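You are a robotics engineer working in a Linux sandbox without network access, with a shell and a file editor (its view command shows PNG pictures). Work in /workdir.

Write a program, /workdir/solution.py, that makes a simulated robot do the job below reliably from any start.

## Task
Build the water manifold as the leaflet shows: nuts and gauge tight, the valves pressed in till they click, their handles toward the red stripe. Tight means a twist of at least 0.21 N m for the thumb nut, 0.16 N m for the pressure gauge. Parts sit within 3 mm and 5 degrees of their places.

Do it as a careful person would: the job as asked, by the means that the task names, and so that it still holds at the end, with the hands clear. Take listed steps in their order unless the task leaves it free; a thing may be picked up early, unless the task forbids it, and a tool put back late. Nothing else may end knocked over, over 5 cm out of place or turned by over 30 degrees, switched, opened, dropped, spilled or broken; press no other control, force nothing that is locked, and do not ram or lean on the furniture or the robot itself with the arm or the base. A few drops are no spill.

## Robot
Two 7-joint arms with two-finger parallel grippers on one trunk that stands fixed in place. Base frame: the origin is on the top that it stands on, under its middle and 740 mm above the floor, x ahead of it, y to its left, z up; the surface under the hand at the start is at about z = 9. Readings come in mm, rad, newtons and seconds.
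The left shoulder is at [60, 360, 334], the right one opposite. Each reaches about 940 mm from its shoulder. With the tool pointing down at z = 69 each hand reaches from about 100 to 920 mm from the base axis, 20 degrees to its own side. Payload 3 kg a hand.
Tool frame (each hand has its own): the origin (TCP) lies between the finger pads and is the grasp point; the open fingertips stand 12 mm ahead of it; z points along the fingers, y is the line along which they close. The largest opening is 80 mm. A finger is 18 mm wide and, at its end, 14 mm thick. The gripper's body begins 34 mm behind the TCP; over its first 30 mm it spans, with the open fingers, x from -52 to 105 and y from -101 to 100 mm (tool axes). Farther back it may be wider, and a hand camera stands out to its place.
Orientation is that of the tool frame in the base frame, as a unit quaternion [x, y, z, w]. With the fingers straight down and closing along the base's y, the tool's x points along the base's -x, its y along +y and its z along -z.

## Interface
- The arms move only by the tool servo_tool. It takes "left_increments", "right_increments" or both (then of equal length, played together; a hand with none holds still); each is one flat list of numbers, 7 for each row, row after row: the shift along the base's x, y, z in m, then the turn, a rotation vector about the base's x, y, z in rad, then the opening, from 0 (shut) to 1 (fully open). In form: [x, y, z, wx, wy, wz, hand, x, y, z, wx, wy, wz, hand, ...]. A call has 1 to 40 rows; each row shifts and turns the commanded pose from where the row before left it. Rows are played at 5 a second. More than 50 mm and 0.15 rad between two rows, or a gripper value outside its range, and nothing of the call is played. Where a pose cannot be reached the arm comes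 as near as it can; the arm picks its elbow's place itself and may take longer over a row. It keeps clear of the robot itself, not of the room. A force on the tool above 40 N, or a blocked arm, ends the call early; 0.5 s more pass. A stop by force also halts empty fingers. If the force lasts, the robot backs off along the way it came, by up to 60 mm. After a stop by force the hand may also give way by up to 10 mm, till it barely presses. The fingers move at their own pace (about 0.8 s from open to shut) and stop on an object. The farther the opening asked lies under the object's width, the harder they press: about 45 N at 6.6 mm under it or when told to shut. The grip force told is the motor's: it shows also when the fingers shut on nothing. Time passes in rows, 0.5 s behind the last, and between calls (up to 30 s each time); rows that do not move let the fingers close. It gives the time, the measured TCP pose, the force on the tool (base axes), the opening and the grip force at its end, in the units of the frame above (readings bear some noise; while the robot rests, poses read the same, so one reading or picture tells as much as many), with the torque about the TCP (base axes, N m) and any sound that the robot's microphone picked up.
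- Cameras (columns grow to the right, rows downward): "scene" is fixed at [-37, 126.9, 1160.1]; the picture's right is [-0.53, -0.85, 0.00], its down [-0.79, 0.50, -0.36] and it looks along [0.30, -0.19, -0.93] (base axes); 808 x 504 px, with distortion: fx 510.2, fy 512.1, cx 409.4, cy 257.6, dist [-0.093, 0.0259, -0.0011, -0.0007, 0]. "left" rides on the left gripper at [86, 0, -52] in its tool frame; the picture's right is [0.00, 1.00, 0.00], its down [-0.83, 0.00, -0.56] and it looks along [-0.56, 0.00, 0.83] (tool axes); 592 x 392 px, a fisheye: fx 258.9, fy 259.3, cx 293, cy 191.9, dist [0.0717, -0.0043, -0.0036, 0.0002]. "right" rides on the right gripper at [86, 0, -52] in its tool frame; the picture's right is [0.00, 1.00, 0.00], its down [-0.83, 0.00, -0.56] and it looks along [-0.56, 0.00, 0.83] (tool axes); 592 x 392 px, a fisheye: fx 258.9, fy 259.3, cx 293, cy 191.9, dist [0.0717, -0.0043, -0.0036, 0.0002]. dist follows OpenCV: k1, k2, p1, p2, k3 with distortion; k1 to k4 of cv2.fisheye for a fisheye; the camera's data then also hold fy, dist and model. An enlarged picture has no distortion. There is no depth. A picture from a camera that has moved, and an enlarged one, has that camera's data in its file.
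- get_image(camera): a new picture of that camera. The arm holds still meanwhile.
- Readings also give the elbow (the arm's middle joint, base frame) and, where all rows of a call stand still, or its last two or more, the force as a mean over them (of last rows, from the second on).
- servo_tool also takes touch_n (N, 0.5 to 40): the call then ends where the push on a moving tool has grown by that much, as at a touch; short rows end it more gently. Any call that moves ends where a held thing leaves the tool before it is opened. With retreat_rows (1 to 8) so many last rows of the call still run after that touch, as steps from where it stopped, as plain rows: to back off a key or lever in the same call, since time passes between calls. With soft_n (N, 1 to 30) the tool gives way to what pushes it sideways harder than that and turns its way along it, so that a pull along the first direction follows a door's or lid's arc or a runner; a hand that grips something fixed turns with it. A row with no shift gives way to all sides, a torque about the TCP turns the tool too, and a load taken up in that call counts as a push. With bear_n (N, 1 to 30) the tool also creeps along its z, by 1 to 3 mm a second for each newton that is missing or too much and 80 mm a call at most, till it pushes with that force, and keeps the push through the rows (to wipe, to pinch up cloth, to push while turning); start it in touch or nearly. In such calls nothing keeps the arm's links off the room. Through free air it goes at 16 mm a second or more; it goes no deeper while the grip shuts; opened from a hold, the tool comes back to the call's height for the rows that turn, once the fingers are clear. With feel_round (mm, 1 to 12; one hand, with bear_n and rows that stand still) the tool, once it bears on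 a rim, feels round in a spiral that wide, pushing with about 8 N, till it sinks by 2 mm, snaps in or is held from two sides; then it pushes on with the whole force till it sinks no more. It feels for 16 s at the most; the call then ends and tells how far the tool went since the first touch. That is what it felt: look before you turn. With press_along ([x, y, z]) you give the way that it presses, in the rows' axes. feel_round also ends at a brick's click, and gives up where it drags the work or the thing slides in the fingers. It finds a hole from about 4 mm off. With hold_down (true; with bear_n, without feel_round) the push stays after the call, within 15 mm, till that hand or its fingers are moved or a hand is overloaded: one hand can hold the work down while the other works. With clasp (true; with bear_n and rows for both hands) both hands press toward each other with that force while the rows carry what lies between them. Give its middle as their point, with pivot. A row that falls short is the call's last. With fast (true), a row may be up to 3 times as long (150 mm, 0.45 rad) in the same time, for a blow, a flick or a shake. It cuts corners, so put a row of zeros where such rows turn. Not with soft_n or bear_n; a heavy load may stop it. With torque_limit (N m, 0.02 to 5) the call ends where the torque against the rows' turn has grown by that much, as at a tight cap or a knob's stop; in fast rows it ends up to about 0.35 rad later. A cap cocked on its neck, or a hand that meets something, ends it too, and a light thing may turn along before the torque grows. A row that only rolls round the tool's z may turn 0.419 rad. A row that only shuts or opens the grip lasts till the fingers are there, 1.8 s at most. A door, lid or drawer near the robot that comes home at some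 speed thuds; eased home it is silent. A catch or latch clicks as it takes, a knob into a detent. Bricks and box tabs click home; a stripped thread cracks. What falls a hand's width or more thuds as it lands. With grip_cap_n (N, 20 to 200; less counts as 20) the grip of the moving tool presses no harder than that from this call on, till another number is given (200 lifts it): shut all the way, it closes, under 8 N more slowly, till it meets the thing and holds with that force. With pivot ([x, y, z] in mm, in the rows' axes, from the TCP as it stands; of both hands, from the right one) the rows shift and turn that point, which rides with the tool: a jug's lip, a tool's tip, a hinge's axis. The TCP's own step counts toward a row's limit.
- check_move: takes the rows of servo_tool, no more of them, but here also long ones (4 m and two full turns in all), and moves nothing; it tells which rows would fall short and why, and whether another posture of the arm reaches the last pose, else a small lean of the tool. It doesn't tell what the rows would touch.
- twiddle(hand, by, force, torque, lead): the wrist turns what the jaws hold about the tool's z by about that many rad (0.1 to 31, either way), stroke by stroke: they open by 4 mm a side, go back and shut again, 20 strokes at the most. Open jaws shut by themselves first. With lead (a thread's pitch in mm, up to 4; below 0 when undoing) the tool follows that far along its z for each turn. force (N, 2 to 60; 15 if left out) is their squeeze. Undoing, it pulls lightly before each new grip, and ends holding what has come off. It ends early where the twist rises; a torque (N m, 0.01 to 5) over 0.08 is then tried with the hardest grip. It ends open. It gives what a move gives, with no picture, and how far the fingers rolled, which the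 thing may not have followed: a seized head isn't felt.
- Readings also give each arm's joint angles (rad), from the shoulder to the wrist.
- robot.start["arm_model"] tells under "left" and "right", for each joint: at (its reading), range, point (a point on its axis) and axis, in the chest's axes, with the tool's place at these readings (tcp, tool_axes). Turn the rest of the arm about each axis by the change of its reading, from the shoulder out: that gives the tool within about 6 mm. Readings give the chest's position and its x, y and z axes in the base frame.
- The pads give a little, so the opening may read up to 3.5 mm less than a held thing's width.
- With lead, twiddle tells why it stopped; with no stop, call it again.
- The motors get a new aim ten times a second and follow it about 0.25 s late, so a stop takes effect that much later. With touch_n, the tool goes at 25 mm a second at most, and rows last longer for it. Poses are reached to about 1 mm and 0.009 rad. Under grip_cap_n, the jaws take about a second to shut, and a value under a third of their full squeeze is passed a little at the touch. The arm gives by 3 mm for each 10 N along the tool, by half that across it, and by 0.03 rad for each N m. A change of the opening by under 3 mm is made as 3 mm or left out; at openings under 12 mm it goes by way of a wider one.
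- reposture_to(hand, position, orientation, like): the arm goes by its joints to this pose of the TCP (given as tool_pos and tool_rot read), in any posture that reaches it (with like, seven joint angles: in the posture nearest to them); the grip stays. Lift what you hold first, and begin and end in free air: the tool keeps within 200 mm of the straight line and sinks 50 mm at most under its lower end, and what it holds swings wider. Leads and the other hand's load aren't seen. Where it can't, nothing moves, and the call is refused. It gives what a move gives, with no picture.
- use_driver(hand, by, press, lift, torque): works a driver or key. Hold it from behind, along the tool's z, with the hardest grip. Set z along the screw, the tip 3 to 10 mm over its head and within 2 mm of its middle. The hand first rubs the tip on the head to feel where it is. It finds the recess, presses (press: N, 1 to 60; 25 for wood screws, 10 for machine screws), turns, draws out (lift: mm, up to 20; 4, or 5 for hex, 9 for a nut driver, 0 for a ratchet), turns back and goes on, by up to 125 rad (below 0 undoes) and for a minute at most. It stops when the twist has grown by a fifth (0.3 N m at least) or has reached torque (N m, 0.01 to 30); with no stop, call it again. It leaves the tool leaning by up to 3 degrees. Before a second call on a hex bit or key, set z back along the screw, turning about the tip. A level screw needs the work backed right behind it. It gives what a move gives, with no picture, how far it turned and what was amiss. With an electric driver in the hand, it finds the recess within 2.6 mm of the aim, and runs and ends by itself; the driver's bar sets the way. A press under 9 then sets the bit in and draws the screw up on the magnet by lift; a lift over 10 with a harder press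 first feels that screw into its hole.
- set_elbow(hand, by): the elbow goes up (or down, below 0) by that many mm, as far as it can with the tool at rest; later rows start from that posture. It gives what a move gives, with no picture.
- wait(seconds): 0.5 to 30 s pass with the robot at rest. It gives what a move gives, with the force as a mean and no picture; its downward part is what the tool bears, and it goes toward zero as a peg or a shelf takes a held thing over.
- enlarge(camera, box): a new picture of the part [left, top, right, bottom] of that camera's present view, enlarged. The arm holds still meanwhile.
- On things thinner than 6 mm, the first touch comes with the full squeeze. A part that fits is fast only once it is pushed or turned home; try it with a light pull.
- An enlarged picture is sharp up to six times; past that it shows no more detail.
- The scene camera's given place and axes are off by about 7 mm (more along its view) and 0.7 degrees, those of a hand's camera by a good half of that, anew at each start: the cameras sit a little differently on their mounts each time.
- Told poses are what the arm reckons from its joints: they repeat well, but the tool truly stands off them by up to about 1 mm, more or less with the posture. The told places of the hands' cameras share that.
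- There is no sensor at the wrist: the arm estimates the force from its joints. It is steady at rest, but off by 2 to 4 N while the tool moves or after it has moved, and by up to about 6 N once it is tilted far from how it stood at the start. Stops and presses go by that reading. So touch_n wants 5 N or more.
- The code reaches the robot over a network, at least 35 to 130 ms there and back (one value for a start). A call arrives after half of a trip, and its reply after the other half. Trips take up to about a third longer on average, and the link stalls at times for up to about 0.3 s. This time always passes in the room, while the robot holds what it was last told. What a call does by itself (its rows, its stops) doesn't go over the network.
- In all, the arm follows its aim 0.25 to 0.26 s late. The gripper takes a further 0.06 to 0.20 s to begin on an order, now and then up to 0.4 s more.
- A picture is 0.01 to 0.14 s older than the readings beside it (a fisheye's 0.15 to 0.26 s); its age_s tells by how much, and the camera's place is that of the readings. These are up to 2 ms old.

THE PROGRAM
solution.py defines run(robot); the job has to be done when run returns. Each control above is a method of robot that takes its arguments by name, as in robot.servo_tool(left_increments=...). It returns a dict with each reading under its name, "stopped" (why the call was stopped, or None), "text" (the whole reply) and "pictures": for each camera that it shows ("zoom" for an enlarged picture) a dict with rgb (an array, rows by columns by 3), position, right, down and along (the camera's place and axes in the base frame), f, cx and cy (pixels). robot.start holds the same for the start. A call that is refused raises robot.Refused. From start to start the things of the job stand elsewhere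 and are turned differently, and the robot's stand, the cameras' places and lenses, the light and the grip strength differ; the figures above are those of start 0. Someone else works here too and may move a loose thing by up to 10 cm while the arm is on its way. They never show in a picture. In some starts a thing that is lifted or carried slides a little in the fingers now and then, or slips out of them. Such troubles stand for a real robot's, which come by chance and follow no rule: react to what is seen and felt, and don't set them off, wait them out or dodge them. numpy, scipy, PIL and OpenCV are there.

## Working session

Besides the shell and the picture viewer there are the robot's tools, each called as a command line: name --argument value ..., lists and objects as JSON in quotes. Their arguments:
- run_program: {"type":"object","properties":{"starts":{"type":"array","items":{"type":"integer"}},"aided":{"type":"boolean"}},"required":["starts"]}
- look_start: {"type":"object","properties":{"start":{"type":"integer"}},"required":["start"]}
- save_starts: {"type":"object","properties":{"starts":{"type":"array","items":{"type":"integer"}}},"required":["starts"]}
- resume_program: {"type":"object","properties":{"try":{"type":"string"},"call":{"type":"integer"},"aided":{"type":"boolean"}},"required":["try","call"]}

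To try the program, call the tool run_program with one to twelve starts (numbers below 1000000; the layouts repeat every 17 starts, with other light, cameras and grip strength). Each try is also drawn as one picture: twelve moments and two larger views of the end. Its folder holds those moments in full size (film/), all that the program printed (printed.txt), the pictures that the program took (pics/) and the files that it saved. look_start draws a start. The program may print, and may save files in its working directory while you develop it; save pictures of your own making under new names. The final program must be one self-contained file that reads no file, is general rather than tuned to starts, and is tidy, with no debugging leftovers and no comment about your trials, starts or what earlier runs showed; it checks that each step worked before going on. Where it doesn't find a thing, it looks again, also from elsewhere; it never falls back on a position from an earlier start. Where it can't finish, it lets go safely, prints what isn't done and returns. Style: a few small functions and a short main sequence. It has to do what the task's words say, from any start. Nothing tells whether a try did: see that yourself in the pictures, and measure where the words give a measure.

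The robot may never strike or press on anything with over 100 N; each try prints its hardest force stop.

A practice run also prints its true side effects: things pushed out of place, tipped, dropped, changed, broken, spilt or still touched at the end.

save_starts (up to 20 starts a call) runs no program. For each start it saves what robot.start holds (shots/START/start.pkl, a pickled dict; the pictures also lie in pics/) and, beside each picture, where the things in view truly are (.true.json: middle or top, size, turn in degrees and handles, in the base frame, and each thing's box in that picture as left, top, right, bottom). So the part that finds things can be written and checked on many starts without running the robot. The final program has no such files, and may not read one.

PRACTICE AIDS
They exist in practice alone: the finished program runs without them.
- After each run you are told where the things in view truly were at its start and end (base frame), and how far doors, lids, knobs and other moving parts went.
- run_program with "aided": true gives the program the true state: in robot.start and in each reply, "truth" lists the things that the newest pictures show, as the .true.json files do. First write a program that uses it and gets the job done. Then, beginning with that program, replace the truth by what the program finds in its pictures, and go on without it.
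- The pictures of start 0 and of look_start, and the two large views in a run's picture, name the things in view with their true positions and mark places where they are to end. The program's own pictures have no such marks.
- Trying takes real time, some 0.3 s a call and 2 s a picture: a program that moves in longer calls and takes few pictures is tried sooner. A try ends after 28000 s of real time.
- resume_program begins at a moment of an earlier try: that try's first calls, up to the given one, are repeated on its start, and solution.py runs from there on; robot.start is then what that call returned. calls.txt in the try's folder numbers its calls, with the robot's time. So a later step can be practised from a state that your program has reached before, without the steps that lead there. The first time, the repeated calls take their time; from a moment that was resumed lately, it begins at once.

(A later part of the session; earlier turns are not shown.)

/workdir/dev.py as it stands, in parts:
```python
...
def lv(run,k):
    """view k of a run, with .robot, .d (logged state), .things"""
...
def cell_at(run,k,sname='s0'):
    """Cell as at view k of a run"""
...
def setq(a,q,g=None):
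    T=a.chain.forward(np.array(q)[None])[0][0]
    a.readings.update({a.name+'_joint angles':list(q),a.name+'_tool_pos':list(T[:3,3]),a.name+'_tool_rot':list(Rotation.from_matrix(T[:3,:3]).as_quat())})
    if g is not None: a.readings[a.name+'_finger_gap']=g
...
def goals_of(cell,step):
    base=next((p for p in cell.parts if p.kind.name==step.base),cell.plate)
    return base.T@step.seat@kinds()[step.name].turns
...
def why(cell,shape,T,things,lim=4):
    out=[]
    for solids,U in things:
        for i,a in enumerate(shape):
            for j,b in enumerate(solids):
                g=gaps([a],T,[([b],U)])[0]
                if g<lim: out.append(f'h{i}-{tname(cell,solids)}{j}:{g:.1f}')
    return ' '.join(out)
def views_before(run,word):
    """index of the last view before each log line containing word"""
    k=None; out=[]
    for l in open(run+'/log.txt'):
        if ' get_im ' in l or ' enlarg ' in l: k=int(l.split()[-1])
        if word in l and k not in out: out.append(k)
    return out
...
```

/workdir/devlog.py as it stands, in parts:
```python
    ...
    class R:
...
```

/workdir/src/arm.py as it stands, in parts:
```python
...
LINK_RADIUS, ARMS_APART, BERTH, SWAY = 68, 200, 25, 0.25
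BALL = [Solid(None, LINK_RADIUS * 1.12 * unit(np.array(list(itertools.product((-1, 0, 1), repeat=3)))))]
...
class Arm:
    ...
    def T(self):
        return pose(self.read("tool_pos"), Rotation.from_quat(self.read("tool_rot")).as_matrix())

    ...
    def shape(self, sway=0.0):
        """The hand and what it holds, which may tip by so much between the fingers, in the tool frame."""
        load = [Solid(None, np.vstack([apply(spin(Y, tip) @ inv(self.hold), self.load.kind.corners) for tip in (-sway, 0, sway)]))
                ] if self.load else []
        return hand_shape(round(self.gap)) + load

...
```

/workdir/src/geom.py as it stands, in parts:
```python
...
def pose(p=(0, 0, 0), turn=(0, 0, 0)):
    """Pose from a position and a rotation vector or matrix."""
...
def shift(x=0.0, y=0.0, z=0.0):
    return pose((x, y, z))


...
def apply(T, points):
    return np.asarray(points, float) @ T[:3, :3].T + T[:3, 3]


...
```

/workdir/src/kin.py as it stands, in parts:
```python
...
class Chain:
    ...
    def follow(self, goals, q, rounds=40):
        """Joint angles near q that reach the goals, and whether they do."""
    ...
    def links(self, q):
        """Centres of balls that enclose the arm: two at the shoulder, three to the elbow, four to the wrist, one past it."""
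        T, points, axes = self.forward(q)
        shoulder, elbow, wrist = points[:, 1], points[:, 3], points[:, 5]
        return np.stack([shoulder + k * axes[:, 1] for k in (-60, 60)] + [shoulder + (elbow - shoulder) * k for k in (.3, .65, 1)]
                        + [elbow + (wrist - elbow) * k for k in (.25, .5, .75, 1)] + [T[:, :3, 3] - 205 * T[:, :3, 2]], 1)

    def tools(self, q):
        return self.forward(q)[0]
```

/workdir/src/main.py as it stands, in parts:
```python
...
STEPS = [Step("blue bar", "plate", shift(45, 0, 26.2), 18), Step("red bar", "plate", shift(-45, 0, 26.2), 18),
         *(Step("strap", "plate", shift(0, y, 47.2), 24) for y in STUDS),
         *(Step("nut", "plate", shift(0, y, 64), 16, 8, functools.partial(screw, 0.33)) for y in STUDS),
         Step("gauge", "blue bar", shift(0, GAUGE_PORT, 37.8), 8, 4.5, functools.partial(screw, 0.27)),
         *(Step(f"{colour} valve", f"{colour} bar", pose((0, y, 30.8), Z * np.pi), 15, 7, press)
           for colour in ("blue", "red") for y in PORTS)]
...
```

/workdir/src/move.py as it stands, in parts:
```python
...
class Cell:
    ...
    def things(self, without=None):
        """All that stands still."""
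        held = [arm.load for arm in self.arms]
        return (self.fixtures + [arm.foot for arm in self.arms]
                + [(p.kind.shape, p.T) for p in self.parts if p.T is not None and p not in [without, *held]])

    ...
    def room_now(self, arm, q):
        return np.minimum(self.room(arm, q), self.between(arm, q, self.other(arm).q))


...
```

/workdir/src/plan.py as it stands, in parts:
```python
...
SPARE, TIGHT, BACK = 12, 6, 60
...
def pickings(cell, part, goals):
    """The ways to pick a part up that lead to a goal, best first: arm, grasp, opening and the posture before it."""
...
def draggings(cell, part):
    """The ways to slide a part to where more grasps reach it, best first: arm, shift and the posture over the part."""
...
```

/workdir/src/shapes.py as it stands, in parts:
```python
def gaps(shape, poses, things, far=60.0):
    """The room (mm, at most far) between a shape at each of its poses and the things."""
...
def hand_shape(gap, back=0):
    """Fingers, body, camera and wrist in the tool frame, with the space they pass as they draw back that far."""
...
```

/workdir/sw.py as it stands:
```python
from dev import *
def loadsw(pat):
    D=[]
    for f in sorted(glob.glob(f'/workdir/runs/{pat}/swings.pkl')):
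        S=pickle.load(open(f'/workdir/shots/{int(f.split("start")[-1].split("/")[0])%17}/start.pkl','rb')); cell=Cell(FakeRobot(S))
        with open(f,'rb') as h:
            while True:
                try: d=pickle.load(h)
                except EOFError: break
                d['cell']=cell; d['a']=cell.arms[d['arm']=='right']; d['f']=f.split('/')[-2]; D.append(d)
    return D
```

```bash
cd /workdir && export OMP_NUM_THREADS=1 OPENBLAS_NUM_THREADS=1 && cat > a_.py <<'EOF'
from sw import *
run='runs/026_start35'
D=[d for d in loadsw('026_start35') if 119<=d['n']<=125]
cell=cell_at(run,28); L,R=cell.arms
for d in D:
    setq(R,d['oq'],d['ogap']); L.hold=d['hold']
    q=np.linspace(d['q0'],d['q1'],21); T=L.chain.tools(q)
    rel=Rotation.from_matrix(T[-1,:3,:3]@T[0,:3,:3].T).as_rotvec(); G=T.copy(); G[:,:3,:3]=Rotation.from_rotvec(np.linspace(0,1,21)[:,None]*rel).as_matrix()@T[0,:3,:3]; G[:,:3,3]=np.linspace(T[0,:3,3],T[-1,:3,3],21)
    print(d['n'],d['ok'],d['q0'].round(2),d['q1'].round(2),d.get('q2',np.zeros(1)).round(2),T[-1,:3,3].round())
    print('   room joint',cell.room_now(L,q).round().min(),'cart',gaps(L.shape(SWAY),G,cell.things()).min().round(),'off',norm((T-G)[:,:3,3],axis=1).max().round())
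d=D[-1]; q=np.linspace(d['q0'],d['q1'],11); T=L.chain.tools(q)
for t,qq in zip(T,q):
    P=t@inv(L.hold); print(t[:3,3].round(),'ends',apply(P,[(0,-160,15),(0,185,15)]).round().tolist(),why(cell,L.shape(SWAY)[-1:],t[None],cell.things()+[(BALL,pose(p)) for p in L.chain.links(qq[None])[0][:9]],45))
v=lv(run,29); print(v.d['q'][0],[ (t['name'],t['centre'],t['yaw']) for t in v.d['truth'] if 'water' in t['name']])
EOF
python3 a_.py; grep -A14 "^127 " runs/026_start35/log.txt | grep "#" | cut -c1-140;  sed -n '/^127 /,/SAVED s2/p' runs/026_start35/log.txt | grep "# s" | cut -c1-140
```

```text
119 True [ 0.7   0.35 -1.34  2.63  0.71  0.54  1.89] [ 0.32 -0.01 -0.74  2.63  0.11  0.28  1.23] [ 0.38 -0.01 -0.81  2.62  0.1   0.28  1.24] [494. 560. 178.]
   room joint 55.0 cart 56.0 off 28.0
120 True [ 0.38 -0.01 -0.81  2.62  0.1   0.28  1.24] [ 0.13 -0.51 -0.14  2.68 -0.42  0.51  0.62] [ 0.13 -0.51 -0.15  2.68 -0.42  0.5   0.62] [515. 371. 356.]
   room joint 85.0 cart 60.0 off 27.0
121 True [ 0.13 -0.51 -0.15  2.68 -0.42  0.5   0.62] [-0.22 -0.35  0.46  2.59 -1.11  0.1  -0.63] [-0.2  -0.35  0.44  2.59 -1.13  0.1  -0.61] [544. 188. 350.]
   room joint 88.0 cart 60.0 off 30.0
122 True [-0.2  -0.35  0.44  2.59 -1.13  0.1  -0.61] [-0.77 -0.51  0.86  2.43 -1.27 -0.35 -0.9 ] [-0.73 -0.5   0.83  2.44 -1.24 -0.33 -0.95] [565. 150. 439.]
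   room joint 81.0 cart 60.0 off 18.0
123 True [-0.73 -0.5   0.83  2.44 -1.24 -0.33 -0.95] [-0.78 -0.28  1.27  2.79 -2.47 -0.51 -1.29] [-0.77 -0.28  1.26  2.79 -2.48 -0.51 -1.3 ] [231. 204. 135.]
   room joint 29.0 cart 29.0 off 74.0
124 False [-0.77 -0.28  1.26  2.79 -2.48 -0.51 -1.3 ] [-1.45 -0.23  1.45  2.74 -2.62 -0.5  -2.05] [0.] [287. 319. 131.]
   room joint 26.0 cart 26.0 off 8.0
[231. 204. 136.] ends [[294.0, 47.0, 138.0], [165.0, 367.0, 122.0]] h0-PLATE11:35.8 h0-FOOT0:32.1 h0-FOOT2:36.2
[239. 214. 135.] ends [[296.0, 55.0, 137.0], [180.0, 379.0, 122.0]] h0-PLATE11:33.7
[247. 224. 135.] ends [[298.0, 63.0, 136.0], [194.0, 392.0, 123.0]] h0-PLATE9:44.9 h0-PLATE11:32.3 h0-blue valve7:41.1
[254. 235. 134.] ends [[299.0, 72.0, 134.0], [207.0, 405.0, 123.0]] h0-PLATE9:39.6 h0-PLATE11:31.8 h0-PLATE12:44.5 h0-blue valve3:42.6 h0-blue valve4:43.9 h0-blue valve7:37.4
[260. 246. 134.] ends [[299.0, 82.0, 133.0], [220.0, 418.0, 123.0]] h0-PLATE9:35.2 h0-PLATE11:31.4 h0-PLATE12:38.5 h0-blue valve3:39.5 h0-blue valve4:40.8 h0-blue valve5:44.6 h0-blue valve7:34.6
[266. 258. 133.] ends [[299.0, 92.0, 132.0], [232.0, 431.0, 123.0]] h0-PLATE6:42.7 h0-PLATE9:33.4 h0-PLATE11:30.9 h0-PLATE12:33.8 h0-blue valve3:37.6 h0-blue valve4:39.6 h0-blue valve5:43.6 h0-blue valve7:34.1
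[272. 270. 133.] ends [[298.0, 103.0, 131.0], [244.0, 444.0, 123.0]] h0-PLATE6:32.8 h0-PLATE9:32.3 h0-PLATE11:30.5 h0-PLATE12:30.3 h0-blue valve3:39.2 h0-blue valve4:41.0 h0-blue valve5:45.0 h0-blue valve7:34.9
[276. 282. 132.] ends [[296.0, 114.0, 131.0], [255.0, 457.0, 123.0]] h0-PLATE3:44.8 h0-PLATE6:27.6 h0-PLATE9:31.3 h0-PLATE11:30.1 h0-PLATE12:28.1 h0-blue valve7:38.5
[280. 294. 132.] ends [[294.0, 126.0, 130.0], [266.0, 470.0, 123.0]] h0-PLATE3:43.5 h0-PLATE4:40.1 h0-PLATE6:26.1 h0-PLATE9:30.7 h0-PLATE11:29.8 h0-PLATE12:27.4
[284. 307. 132.] ends [[291.0, 138.0, 129.0], [276.0, 483.0, 123.0]] h0-PLATE3:43.1 h0-PLATE4:33.7 h0-PLATE6:25.8 h0-PLATE7:42.8 h0-PLATE9:30.4 h0-PLATE11:29.4 h0-PLATE12:29.1
[287. 319. 131.] ends [[287.0, 150.0, 129.0], [285.0, 495.0, 123.0]] h0-PLATE3:43.0 h0-PLATE4:29.4 h0-PLATE6:26.3 h0-PLATE7:33.8 h0-PLATE8:45.0 h0-PLATE9:30.4 h0-PLATE11:29.2 h0-PLATE12:32.3
[ 0.36 -0.8  -0.01  2.   -0.01  1.94 -1.49] [('hot water manifold', [278.0, 256.0, 35.0], -121.0), ('cold water manifold', [385.0, 323.0, 49.0], -90.0)]
  # search red bar [277.52 255.95  35.33] [-0.99  0.03  0.1 ] score 1.29 ERR [-0.5 -0.1  0.3] tilt 84/87
  # search red bar [277.52 255.95  35.33] [-0.99  0.03  0.1 ] score 1.29 ERR [-0.5 -0.1  0.3] tilt 84/87
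  # search red bar [277.72 256.39  35.34] [-0.99  0.03  0.1 ] score 1.45 ERR [-0.3  0.4  0.3] tilt 84/87
  # search blue valve [353.75 100.11  33.57] [-0. -0.  1.] score 1.33 ERR [-0.3  0.1 -0.4] tilt 0/0
  # slid? [ 1.3   0.13 -2.31] [0.01 0.07 0.26] q 0.91 score 0.75 ERR [-1.1 -0.2  1.7] tilt 85/85
  # slid? [-0.15  0.59  3.38] [-0.06  1.07 -0.18] q 0.76 score 0.59 ERR [0.6 2.7 0.5] tilt 92/92
  # sits red bar [0.48 0.97 0.19] [ 0.04 -0.16  0.12] q 0.60 ERR [-0.2 -0.2  0.2] tilt 0/0
```

```bash
cd /workdir && for f in runs/026_*/log.txt runs/024_*/log.txt; do grep -A1 "# hold" $f | awk -v d=$(basename $(dirname $f)) '/# hold/{k=$3" "$4} /# slid/{s=$0; gsub(/[][]/," ",s); n=split(s,a," "); if (a[7]>4||a[7]<-4) print d,k,a[3],a[5],"tip",a[7],"q",a[10],$(NF)}'; done | head -40; sed -n '/SAVED s12/,$p' runs/026_start42/log.txt | grep "^718 \|^719 " | cut -c1-250
```

```text
026_start36 red bar 9.15 4.39 tip 17.69 q 0.55 19/28
026_start36 red bar 14.54 11.78 tip 27.99 q 0.95 80/80
026_start36 red bar -3.78 -0.48 tip -10.8 q 0.35 11/2
026_start36 red bar 1.51 -0.14 tip 8.39 q 0.95 100/100
026_start43 strap [ 9.29 9.71 tip 5.2 q 1.00 13/10
026_start43 strap [ -1.03 -10.84 tip 5.67 q 0.49 99/93
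026_start44 blue bar -13.4 2.44 tip -23.32 q 0.90 23/23
026_start44 blue valve -0.48 -0.32 tip 4.03 q 0.87 65/65
026_start46 red valve -4.16 3.15 tip -14.39 q 1.00 76/91
026_start46 red valve 3.45 -4.48 tip 16.06 q 0.79 67/66
024_start10 blue valve 24.61 -13.1 tip 22.51 q 0.75 23/25
024_start15 red valve 6.13 5.71 tip 5.02 q 0.85 5/5
024_start15 red valve -0.69 2.49 tip -17. q 0.87 74/90
024_start15 red valve 0.68 -1.87 tip 16.04 q 0.75 51/51
024_start5 red valve 0.59 -1.89 tip 5.22 q 0.96 95/94
718 1755s/2344 R servo_ {'touch_n': 8} d=[-14.25   1.83 -14.01] [ 170.1 -432.1   27.3] F [-1.8  1.6 -0.3] gap 78.5 
719 1757s/2346 R servo_ {'touch_n': 15} d=[34.8 -2.5 32.7] [ 205.8 -433.3   60.3] F [-1.9  1.1 -0.5] gap 78.5 
```

```bash
cd /workdir && export OMP_NUM_THREADS=1 OPENBLAS_NUM_THREADS=1 && cat > a_.py <<'EOF'
from sw import *
run='runs/026_start42'
ks=views_before(run,'last look')[-6:]
for k in ks[:3]+ks[-1:]:
    cell=cell_at(run,k); L,R=cell.arms
    G=R.T@shift(z=BACK); q=R.q[None]; qs=[q[0]]
    for s in (20,40,50,60):
        q,ok=R.chain.follow((R.T@shift(z=s))[None],q,16); qs.append(q[0])
    print(k,R.T[:3,3].round(),R.T[:3,2].round(2),R.T[:3,0].round(2)); print(np.array(qs)[[0,2,4]].round(2),ok,why(cell,hand_shape(79),G[None],cell.things()[:1]+[R.foot],25), gaps(hand_shape(79),(R.T@shift(z=47))[None],[R.foot]))
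cell=cell_at(run,ks[0]); part=[p for p in cell.parts if p.T is not None and norm(p.middle-(162,-431,12))<10][0]
o=pickings(cell,part,goals_of(cell,STEPS[-1])); print(len(o))
for a,k,op,q in o[:12]: print(a.name,op,part.kind.grasps[k][:3,3].round(),(part.T@part.kind.grasps[k])[:3,2].round(2),q.round(2))
print('drag',[(a.name,w.round(),q.round(2)) for a,w,q in draggings(cell,part)[:6]])
EOF
python3 a_.py; sed -n '/SAVED s12/,$p' runs/026_start42/log.txt | grep -A3 "# drag" | cut -c1-200 | head
```

```text
145 [ 204. -435.   60.] [-0.7   0.07 -0.71] [-0.71  0.07  0.71]
[[-0.37  0.1   0.04  2.92 -0.22  0.9  -0.03]
 [-0.32  0.2  -0.06  2.97 -0.28  0.75 -0.  ]
 [-0.3   0.27 -0.1   2.99 -0.31  0.67  0.02]] [ True] h0-TABLE0:2.7 h1-TABLE0:2.9 h4-TABLE0:12.9 h0-FOOT0:21.4 h3-FOOT0:21.7 h3-FOOT2:23.6 [30.78]
148 [ 204. -436.   61.] [-0.7   0.08 -0.71] [-0.7   0.08  0.71]
[[-0.38  0.1   0.04  2.92 -0.22  0.9  -0.03]
 [-0.33  0.2  -0.06  2.97 -0.27  0.75 -0.  ]
 [-0.31  0.27 -0.1   2.99 -0.3   0.67  0.01]] [ True] h0-TABLE0:3.1 h1-TABLE0:3.3 h4-TABLE0:13.2 h0-FOOT0:22.2 h3-FOOT0:21.9 h3-FOOT2:23.7 [31.]
151 [ 210. -437.   60.] [-0.71  0.09 -0.7 ] [-0.7   0.09  0.71]
[[-0.45  0.12  0.1   2.9  -0.22  0.92 -0.02]
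 [-0.34  0.21 -0.04  2.95 -0.26  0.77 -0.  ]
 [-0.3   0.27 -0.09  2.97 -0.28  0.69  0.01]] [ True] h0-TABLE0:3.2 h1-TABLE0:3.4 h4-TABLE0:12.8 [36.74]
162 [ 210. -436.   60.] [-0.7   0.08 -0.71] [-0.7   0.08  0.71]
[[-0.39  0.11  0.05  2.9  -0.21  0.91 -0.03]
 [-0.32  0.21 -0.05  2.95 -0.25  0.76 -0.01]
 [-0.3   0.27 -0.1   2.97 -0.28  0.68  0.  ]] [ True] h0-TABLE0:3.1 h1-TABLE0:3.1 h4-TABLE0:13.0 [36.16]
9
right 79 [ 6.  6. 33.] [-0.7   0.07 -0.71] [-0.47  0.1   0.13  2.92 -0.23  0.91 -0.02]
right 79 [12.  6. 33.] [-0.7   0.07 -0.71] [-0.46  0.11  0.12  2.9  -0.23  0.91 -0.02]
right 79 [-0.  6. 33.] [-0.7   0.07 -0.71] [-0.49  0.09  0.13  2.94 -0.24  0.9  -0.02]
right 79 [ 1.  4. 33.] [-0.26  0.03 -0.97] [-0.91  0.24  0.66  2.87  2.63 -0.39  0.36]
right 79 [ 2.  8. 33.] [-0.26  0.03 -0.97] [-0.82  0.22  0.54  2.86  2.72 -0.39  0.24]
right 79 [ 7.  4. 33.] [-0.26  0.03 -0.97] [-0.9   0.25  0.66  2.85  2.63 -0.4   0.36]
right 79 [-5.  4. 33.] [-0.26  0.03 -0.97] [-0.78  0.22  0.51  2.87  2.71 -0.37  0.25]
right 79 [ 8.  8. 33.] [-0.26  0.03 -0.97] [-0.97  0.25  0.72  2.85  2.63 -0.41  0.36]
right 79 [-4.  8. 33.] [-0.26  0.03 -0.97] [-0.83  0.21  0.55  2.87  2.72 -0.38  0.24]
drag [('right', array([ 69., -58.,   0.]), array([-0.13,  0.09,  0.1 ,  2.95,  2.7 , -0.39,  1.45])), ('right', array([ 16., -89.,   0.]), array([-0.13,  0.09,  0.1 ,  2.95,  2.7 , -0.39,  1.45])), ('right', array([ -31., -177.,    0.]), array([-0.13,  0.09,  0.1 ,  2.95,  2.7 , -0.39,  1.45])), ('right', array([ 45., -78.,   0.]), array([-0.13,  0.09,  0.1 ,  2.95,  2.7 , -0.39,  1.45])), ('right', array([-16., -89.,   0.]), array([-0.13,  0.09,  0.1 ,  2.95,  2.7 , -0.39,  1.45])), ('right', array([ 20., -35.,   0.]), array([-0.13,  0.09,  0.1 ,  2.95,  2.7 , -0.39,  1.45]))]
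  # drag red valve right [ 162.03 -430.9    12.1 ] [ 68.94 -57.85   0.  ]
772 1894s/2496 R servo_  d=[0. 0. 0.] [ 291.4 -275.6  621.9] F [-0.6 -0.7  0.5] gap 0.0 
773 1898s/2499 L repost   [327.2 -91.3 257.1] F [-2.3 -1.   2. ] gap 26.4 
774 1900s/2500 L repost   [129.7 -32.8 398.1] F [1.5 0.6 1.2] gap 26.4 
--
  # drag red valve right [ 162.03 -430.9    12.1 ] [ 15.63 -88.63   0.  ]
775 1902s/2502 R servo_  d=[0. 0. 0.] [ 291.3 -275.6  621.9] F [-1.2 -0.6 -0.1] gap 0.0 
776 1904s/2504 R repost   [ 415.5 -212.1  561.5] F [-0.9  1.   0.7] gap 0.0 
777 1906s/2505 R repost   [ 536.6 -430.2  407. ] F [1.  1.4 2. ] gap 0.0 
--
```

```bash
cd /workdir && ls && wc -l src/*.py && cat build.sh && cat lg.sh && cat src/main.py src/work.py
```

```text
F.pkl
a.png
a1.py
a2.py
a3.py
a4.py
a_.py
ba.py
ba1.pkl
ba1.py
ba2.py
ba3.pkl
ba3.py
ba4.py
bak
build.sh
c1.py
data.py
dev.py
devlog.py
ed.py
g1.py
h1.py
h2.py
h3.py
h4.py
hdata.py
holds.pkl
hv.py
kfail.py
klog.sh
ksim.py
lg.sh
lib0.py
mont.py
none.py
p1.pkl
p1.py
pdata.py
pics
plot.py
runs
shots
solution.py
src
start0
sw.py
t1.py
t2.py
t3.py
t4.py
t5.py
t6.py
t7.py
t8.py
tl.py
yaws.py
zm.py
  103 src/arm.py
  163 src/find.py
  117 src/geom.py
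   98 src/kin.py
  175 src/main.py
  156 src/move.py
  176 src/plan.py
  147 src/see.py
   81 src/shapes.py
  106 src/view.py
  230 src/work.py
 1552 total
#!/bin/bash
# usage: build.sh [extra dev files]
cd /workdir
for f in geom shapes view see kin arm move find plan work main; do [ -f src/$f.py ] && cat src/$f.py; done > solution.py
for f in $([ $# -gt 0 ] && echo devlog.py) "$@"; do cat $f >> solution.py; done
python3 -c "import ast;ast.parse(open('/workdir/solution.py').read())"
#!/bin/bash
# lg.sh start [all]
d=$(ls -d /workdir/runs/${R:-*}_start$1 | tail -1); echo $d
if [ "$2" = all ]; then cat $d/log.txt; else grep -v " repost  .*gap [0-9.]* $\| get_im \| enlarg \|servo_ .*gap [0-9.]* $" $d/log.txt; fi | sed 's/the force on the tool changed by.*/TOUCH/; s/  */ /g' | cut -c1-${W:-220}


# ---------------------------------------------------------------- putting parts in

PITCH = 1.5


@dataclasses.dataclass
class Step:
    """One part to put in: its seat on its base, how high over it the part enters and rests, and what makes it fast."""
    name: str
    base: str
    seat: np.ndarray
    enters: float
    rests: float = 0
    fasten: object = None


def back_out(arm, why):
    """Lift the held part off its place and tell the trouble."""
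    arm.slide(arm.load.kind.hover @ arm.T, touch_n=15)
    raise Trouble(f"the {arm.load.kind.name} {why}")


def aim(cell, arm, base, seat):
    """See the held part and its place in the same picture; the tool's pose with the part seated."""
    view = measure_hold(cell, arm)
    if not arm.sure:
        back_out(arm, "has slid in the fingers")
    others = [thing for thing in cell.things() if thing[1] is not base.T] + [(arm.load.kind.shape, arm.T @ inv(arm.hold))]
    place, fits = base.kind.fit([view], base.T, others, np.diag([.1, .1, .02, .002, .002, .005]), (3, 2, 1.2))
    note("aim", (place @ seat - base.T @ seat)[:3, 3], "q %.2f" % fits)
    return place @ seat @ arm.hold


def put_in(cell, arm, base, step):
    """Bring the held part over its place and lower it till it rests there; the tool's pose with the part seated."""
    kind = arm.load.kind
    _, (k,), (q,) = placings(cell, arm, kind, base.T @ step.seat @ kind.turns, arm.hold[None], [arm.gap])
    seat = step.seat @ kind.turns[k]
    travel(cell, arm, q)
    for height in (step.enters + 10, step.enters + 3):
        seated = aim(cell, arm, base, seat)
        arm.slide(shift(z=height) @ seated, 4, touch_n=8)
    arm.slide(shift(z=step.rests - 3) @ seated, 2, touch_n=6)
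    note("left", (arm.T - seated)[:3, 3])
    if (arm.T - seated)[2, 3] > step.rests + 2.5:
        arm.play((0, 0, 0), (0, 0, 0), 3, bear_n=8, feel_round=3, press_along=[0, 0, -1])
        note("left after feeling", (arm.T - seated)[:3, 3])
    if (arm.T - seated)[2, 3] > step.rests + 2.5 or arm.gap < arm.width - 4:
        back_out(arm, "does not go in")
    return seated


def catch_thread(arm):
    """Turn the part about its own axis under a light push, see by a pull that it has caught, and centre the open hand on it."""
    ahead = np.array([arm.chain.low[6], arm.chain.high[6]]) - arm.q[6]
    roll = np.clip((ahead * (arm.chain.axis[6] @ arm.chain.tool[:3, 2])).max() - 0.1, 0.5, 2.4)
    offset = (arm.T @ inv(arm.hold) - arm.T)[:3, 3] * [1, 1, 0]
    axis = arm.T[:3, 3] + offset
    arm.play((0, 0, 0), -Z * roll / 20, 20, bear_n=6, pivot=offset.tolist(), torque_limit=0.2)
    started = arm.T
    reply = arm.slide(shift(z=6) @ started, 0.6, touch_n=9)
    note("pull", reply["stopped"], (arm.T - started)[:3, 3])
    if (arm.T - started)[2, 3] > 3:
        back_out(arm, "has not caught its thread")
    arm.slide(started, 1, touch_n=6)
    arm.grip(arm.width + 8)
    arm.slide(pose((*axis[:2], arm.T[2, 3]), Z * heading(arm.T[:3, 1])) @ spin(Z, -np.pi / 2) @ DOWN, 1, touch_n=8)


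def screw(torque, arm, seated):
    """Turn the part down on its thread till it is tight."""
    catch_thread(arm)
    for _ in range(6):
        if (left := (arm.T - seated)[2, 3]) > -4.5:
            reply = arm.call("twiddle", hand=arm.name, by=float(np.clip(4.5 * left, 8, 28)), lead=0.9 * PITCH, torque=torque)
            note("left", (arm.T - seated)[:3, 3])
            if "twist" in (reply["stopped"] or ""):
                return True
    return False


def press(arm, seated):
    """Push the part home till it clicks."""
    for force in (30, 37):
        if not arm.load.clicked:
            arm.slide(shift(z=-15) @ seated, 1, touch_n=force)
            note("left", (arm.T - seated)[:3, 3])
    return arm.load.clicked or (arm.T - seated)[2, 3] < 3


def square_up(part, goals):
    """The goal nearest to a part; the part is taken to stand square over it."""
    goal = min(goals, key=lambda goal: apart(goal, part.T)[1])
    part.T = shift(z=max(0, (part.T - goal)[2, 3])) @ goal
    return goal


def grip_in_place(cell, part, goals):
    """Grip a part that stands in its place, which turns it square; the arm and its pose with the part seated."""
    goal, part.tries = square_up(part, goals), part.tries + 1
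    arm, k = approach(cell, [way for way in pickings(cell, part, goals) if part.kind.grasps[way[1], 2, 2] < -0.96])
    note("again", part.kind.name, arm.name, arm.opening, part.kind.grasps[k][:3, 3], part.kind.grasps[k][:3, 2])
    part.step = None
    grasp(arm, part, k)
    return arm, goal @ arm.hold


def deviation(cell, arm, part, goals):
    """How far (mm, rad) pictures from two sides show the part off its goal."""
    goal = square_up(part, goals)
    arm.rest()
    views = look_about(cell, part.middle, 180 + part.kind.radius / 2, cell.look(arm))
    part.T, quality = part.kind.fit(views, part.T, cell.things(part), np.diag([.3, .3, .3, .05, .05, .3]), (5, 3, 2, 1.2))
    note("sits", part.kind.name, (part.T - goal)[:3, 3], np.degrees(rotvec(part.T @ inv(goal))), "q %.2f" % quality, err(cell, part.kind, part.T))
    return apart(part.T, goal) if quality > 0.35 else (np.inf, np.inf)


def install(cell, step):
    """Fetch a part and put it in, or grip the one that stands there again; make it fast and see that it sits."""
    kind = kinds()[step.name]
    base = next((part for part in cell.parts if part.kind.name == step.base), cell.plate)
    goals = base.T @ step.seat @ kind.turns
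    if part := next((part for part in cell.parts if part.step is step), None):
        arm, seated = grip_in_place(cell, part, goals)
    else:
        arm = fetch(cell, kind, goals)
        part, seated = arm.load, put_in(cell, arm, base, step)
    fast = step.fasten and step.fasten(arm, seated)
    let_go(arm, TIGHT + 1)
    part.step, part.checks = step, part.checks + bool(fast)
    distance, angle = deviation(cell, arm, part, goals)
    if step.fasten and not fast or (distance > 2.8 or angle > 0.045) and part.checks < 3:
        part.step = step if fast or step.fasten and distance < 12 else None
        raise Trouble(f"the {kind.name} does not sit in its place")


STEPS = [Step("blue bar", "plate", shift(45, 0, 26.2), 18), Step("red bar", "plate", shift(-45, 0, 26.2), 18),
         *(Step("strap", "plate", shift(0, y, 47.2), 24) for y in STUDS),
         *(Step("nut", "plate", shift(0, y, 64), 16, 8, functools.partial(screw, 0.33)) for y in STUDS),
         Step("gauge", "blue bar", shift(0, GAUGE_PORT, 37.8), 8, 4.5, functools.partial(screw, 0.27)),
         *(Step(f"{colour} valve", f"{colour} bar", pose((0, y, 30.8), Z * np.pi), 15, 7, press)
           for colour in ("blue", "red") for y in PORTS)]


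def persist(cell, action, *arguments):
    """Try an action till it works, eight times at most."""
    for attempt in range(8):
        try:
            return action(cell, *arguments)
        except Trouble as trouble:
            print(f"Trouble: {trouble}")
            note("TROUBLE", trouble)
            with contextlib.suppress(Trouble):
                recover(cell, keep=attempt % 2 == 0)
    raise Trouble("given up")


def run(robot):
    cell, todo = Cell(robot), list(STEPS)
    cell.start = robot.start
    with contextlib.suppress(Trouble):
        survey(cell)
        seek_missing(cell, cell.plate.T[:3, 3])
        while todo:
            save(cell, "s%d" % (13 - len(todo)))
            persist(cell, install, todo[0])
            todo.pop(0)
    for arm in cell.arms:
        with contextlib.suppress(Trouble):
            recover(cell, keep=False)
            park(cell, arm, [cell.other(arm).q])
    print("Not done: " + ", ".join(step.name for step in todo) if todo else "The manifold is built.")
    final(cell)


# ---------------------------------------------------------------- taking parts

HELD, SLIPPED = [.04, .04, .04, .01, .03, .02], [1, .04, 1, .01, 1, .02]


def look_about(cell, place, distance, *views):
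    """Pictures of a place from two sides, with those that there are already."""
    def from_aside(_, ways):
        return 6 * (1 - ways[:, 2]) + sum(25 * np.maximum(0, ways @ unit(view.T[:3, 3] - place) - 0.8) for view in views)

    while len(views) < 2:
        views += (cell.look(go_look(cell, cell.arms, place, distance, (0.1, 0.4, 0.65, 0.9), from_aside)),)
    return views


def seek_missing(cell, place):
    """Seek the parts whose place is not known: about a place, then on the whole bench."""
    if any(part.T is None for part in cell.parts):
        with contextlib.suppress(Trouble):
            find_parts(cell, look_about(cell, place * [1, 1, 0], 330), place, (220, 220))
    if any(part.T is None for part in cell.parts):
        find_parts(cell, overview(cell, cell.rng.uniform(-70, 70, 2)), apply(cell.plate.T, (40, 0, 0)), (400, 740))


def inspect(cell, part):
    """Look at a part from two sides and learn how it, and what lies about it, stands now; whether it is still there."""
    middle = part.middle
    views = look_about(cell, middle, 210 + part.kind.radius / 2)
    for other in cell.parts:
        if other.T is not None and not other.step and norm(other.middle - middle) < 150 + other.kind.radius:
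            mask_known(views, cell.things(other))
            if other is part or other.kind.match(views, other.T[None])[1] > 0.8:
                other.T = search(other.kind, views, cell.things(other), apply(other.T, [other.kind.heart]), other.T)
    find_parts(cell, views, middle, (140, 140))
    return part.T is not None and norm(part.middle - middle) < 40


def choose(cell, kind, goal):
    """The part of a kind to take next, freshly seen; one that lies at the goal comes first."""
    for _ in range(3):
        loose, place = [part for part in cell.parts if part.kind is kind and not part.step and part.T is not None], goal
        if loose:
            part = min(loose, key=lambda part: (norm(part.middle - goal) > 70, part.tries // 2))
            place = part.middle
            if inspect(cell, part):
                return part
        seek_missing(cell, place)
    raise Trouble(f"no {kind.name} is to be seen")


def close_up(cell, arm, kind, T):
    arm.rest()
    return cell.look(arm, apply(T, kind.corners))


def grasp(arm, part, k):
    """From before a grasp: go in, close the fingers and see that they hold the part."""
    before, opening, goal, width = arm.T, arm.opening, part.T @ part.kind.grasps[k], part.kind.widths[k]
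    if not arm.slide(goal @ shift(z=-BACK / 3), touch_n=8)["stopped"]:
        arm.slide(goal, touch_n=8)
    if apart(arm.T, goal)[0] < 3.5:
        arm.grip(0)
        if -4.5 < arm.gap - width < 4:
            arm.load, arm.width, arm.sure, part.tries = part, arm.gap, False, 0
            arm.hold = part.kind.grasps[k] @ pose((inv(goal) @ arm.T)[:3, 3] * [1, 0, 1])
            return
        arm.grip(opening)
    arm.slide(before, touch_n=15)
    raise Trouble(f"the {part.kind.name} was not where the fingers went")


def measure_hold(cell, arm, *views):
    """See how the part lies between the fingers, where it may have slid or tipped; the picture of that."""
    def fit(hold, shares, reaches):
        T, quality = kind.fit(views, arm.T @ inv(hold), cell.things(), slack_along(arm.T, shares), reaches)
        return inv(T) @ arm.T, quality

    def score(found):
        return found[1] - 0.15 - np.dot(apart(found[0], arm.hold), (0.004, 0.3))

    arm.rest()
    if arm.gap < arm.width - 4:
        raise Trouble(f"the {arm.load.kind.name} has slipped out")
    kind, views = arm.load.kind, [cell.look(arm), *views]
    hold, quality = fit(arm.hold, HELD, (5, 3, 2, 1.2))
    note("hold", kind.name, (inv(hold) - inv(arm.hold))[:3, 3], np.degrees(rotvec(inv(hold) @ arm.hold)), "q %.2f" % quality, err(cell, kind, arm.T @ inv(hold)))
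    if quality < 0.58:
        slid = [fit(arm.hold @ inv(pose((x, 0, z), Y * tip)), SLIPPED, (8, 3))
                for x in (-9, 0, 9) for z in (-4, 5, 14) for tip in np.linspace(-0.45, 0.45, 5)]
        best = max((fit(each, SLIPPED, (3, 2, 1.2)) for each, _ in sorted(slid, key=score)[-4:]), key=score)
        note("slid?", (inv(best[0]) - inv(arm.hold))[:3, 3], np.degrees(rotvec(inv(best[0]) @ arm.hold)), "q %.2f score %.2f" % (best[1], score(best)), err(cell, kind, arm.T @ inv(best[0])))
        hold = best[0] if score(best) > quality else hold
    arm.sure = len(views) > 1 or (arm.sure or quality > 0.45) and not has_slid(arm.hold, hold)
    arm.hold = hold
    return views[0]


def has_slid(before, hold):
    return np.greater(apart(before, hold), (4, 0.06)).any()


def drag_clear(cell, part):
    """Slide a part out of a tight spot, with the shut fingertips on top of it."""
    def drag(arm, way, q):
        note("drag", part.kind.name, arm.name, part.middle, way)
        arm.grip(0)
        travel(cell, arm, q)
        arm.slide(shift(z=-BACK - 20) @ arm.T, 3, touch_n=6)
        arm.play(way / 30, (0, 0, 0), 30, bear_n=7, press_along=[0, 0, -1])
        arm.slide(shift(z=BACK) @ arm.T, 8)
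        part.T = pose(way) @ part.T

    first_that_works(drag, draggings(cell, part)[:6])


def approach(cell, options):
    """Bring an opened hand before the first of the grasps that it can get to; the arm and that grasp."""
    def go(arm, k, opening, q):
        arm.grip(opening)
        travel(cell, arm, q)

    return first_that_works(go, options[:10])[:2]


def pick_up(cell, kind, goals):
    """Take up a loose part of a kind in a way that leads to one of the goals."""
    part = choose(cell, kind, goals[0, :3, 3])
    part.tries += 1
    if part.tries % 4 == 0 or not (options := pickings(cell, part, goals)):
        drag_clear(cell, part)
        raise Trouble(f"the {kind.name} lay in a tight spot")
    arm, k = approach(cell, options)
    note("pick", kind.name, arm.name, arm.opening, kind.grasps[k][:3, 3], kind.grasps[k][:3, 2], (part.T @ kind.grasps[k])[:3, 2])
    view, slack = close_up(cell, arm, kind, part.T), LEVEL.copy()
    slack[:3, :3] = np.eye(3) - 0.98 * np.outer(*[unit(part.middle - view.T[:3, 3])] * 2)
    T, quality = kind.fit([view], part.T, cell.things(part), slack)
    note("last look", (T - part.T)[:3, 3], np.degrees(rotvec(T @ inv(part.T))), "q %.2f" % quality, err(cell, kind, T))
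    if quality < 0.35:
        raise Trouble(f"the {kind.name} has been moved")
    part.T = T
    grasp(arm, part, k)
    if arm.slide(shift(z=15) @ arm.T, touch_n=15)["stopped"] and arm.gap > arm.width - 4:
        let_go(arm, TIGHT)
        raise Trouble(f"the {kind.name} is stuck")
    arm.slide(shift(z=kind.radius / 4) @ arm.T @ shift(z=-BACK * 0.7), 8, touch_n=20)
    measure_hold(cell, arm)


def present(cell, giver, costs):
    """Bring the other hand before one of the cheapest grasps, and see the hold with both cameras; that grasp and its picture."""
    def meet(k, q_giver, q_taker):
        note("meet", kind.widths[k], kind.grasps[k][:3, 3], kind.grasps[k][:3, 2], giver.chain.forward(q_giver[None])[0][0][:3, 2:].T)
        taker.grip(kind.widths[k] + SPARE)
        travel(cell, giver, q_giver)
        swing_to(cell, taker, q_taker)

    kind, taker = giver.load.kind, cell.other(giver)
    costs = costs + kind.beside(giver.hold, round(giver.gap) + 1)
    options = [(k, *meeting(cell, giver, kind.grasps[k])) for k in np.argsort(costs)[:4] if costs[k] < np.inf]
    options.sort(key=lambda option: costs[option[0]] + option[1])
    k, _, _ = first_that_works(meet, [(k, *postures) for k, cost, *postures in options if cost < 60])
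    view = close_up(cell, taker, kind, giver.T @ inv(giver.hold))
    measure_hold(cell, giver, view)
    return k, view


def hand_over(cell, giver, goals):
    """Pass the part to the other hand, which takes it by a grasp that leads to a goal, unless it has slid meanwhile."""
    part, kind, taker, before = giver.load, giver.load.kind, cell.other(giver), giver.hold
    k, view = present(cell, giver, prospects(cell, kind, goals)[taker])
    if has_slid(before, giver.hold) or kind.beside(giver.hold, round(giver.gap) - 4)[k] == np.inf:
        return
    T = giver.T @ inv(giver.hold)
    part.T, quality = kind.fit([view], T, [], FREE * 0.03)
    note("taker sees", (inv(T) @ part.T)[:3, 3], np.degrees(rotvec(inv(T) @ part.T)), "q %.2f" % quality, err(cell, kind, part.T))
    grasp(taker, part, k)
    let_go(giver, SPARE)
    measure_hold(cell, taker)


def fetch(cell, kind, goals):
    """Get a part of a kind into a hand that can put it at one of the goals; that arm."""
    if not any(arm.load for arm in cell.arms):
        pick_up(cell, kind, goals)
    for _ in range(6):
        arm = max(cell.arms, key=lambda arm: bool(arm.load))
        if placings(cell, arm, kind, goals, arm.hold[None], [arm.gap])[0][0] > 30:
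            hand_over(cell, arm, goals)
        elif arm.sure:
            return arm
        else:
            present(cell, arm, kind.costs)
    raise Trouble(f"the {kind.name} cannot be brought to its place")


def let_go(arm, spare):
    """Open the fingers and draw back."""
    arm.load.T, arm.load = arm.T @ inv(arm.hold), None
    arm.grip(max(arm.width + spare, arm.gap))
    arm.slide(arm.T @ shift(z=-BACK), 10)


def set_down(cell, arm):
    """Lay what the hand holds on a free spot of the bench."""
    kind, spots = arm.load.kind, grid(cell.plate.T[:3, 3], (180, 540), 60).reshape(-1, 3)
    poses = shift(z=2) @ rest_poses(kind, spots)[::3]
    poses = poses[gaps(kind.shape, poses, cell.things()[1:]) > 45]
    poses = poses[gaps(hand_shape(round(arm.gap) + SPARE, BACK), poses @ arm.hold, cell.things(), 12) > 1]
    tools = poses[cell.rng.permutation(len(poses))[:150]] @ arm.hold
    q, cost = reach_costs(cell, arm, tools, kind.hover @ tools)
    best = np.argsort(cost + norm(tools[:, :2, 3] - (400, 0), axis=1) / 100)[:5]
    with contextlib.suppress(Trouble):
        first_that_works(travel, [(cell, arm, q[k]) for k in best if cost[k] < np.inf])
    arm.slide(shift(z=-5 - apply(arm.T @ inv(arm.hold), kind.corners)[:, 2].min()) @ arm.T, 3, touch_n=6)
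    let_go(arm, SPARE)


def recover(cell, keep):
    """After trouble: seek a part that has left the fingers, and keep or lay down one that has not."""
    for arm in cell.arms:
        if arm.load:
            arm.grip(0)
            if arm.gap < arm.width - 4:
                arm.load.T, arm.load = None, None
                arm.grip(80)
                seek_missing(cell, arm.T[:3, 3])
            elif not keep:
                set_down(cell, arm)
```

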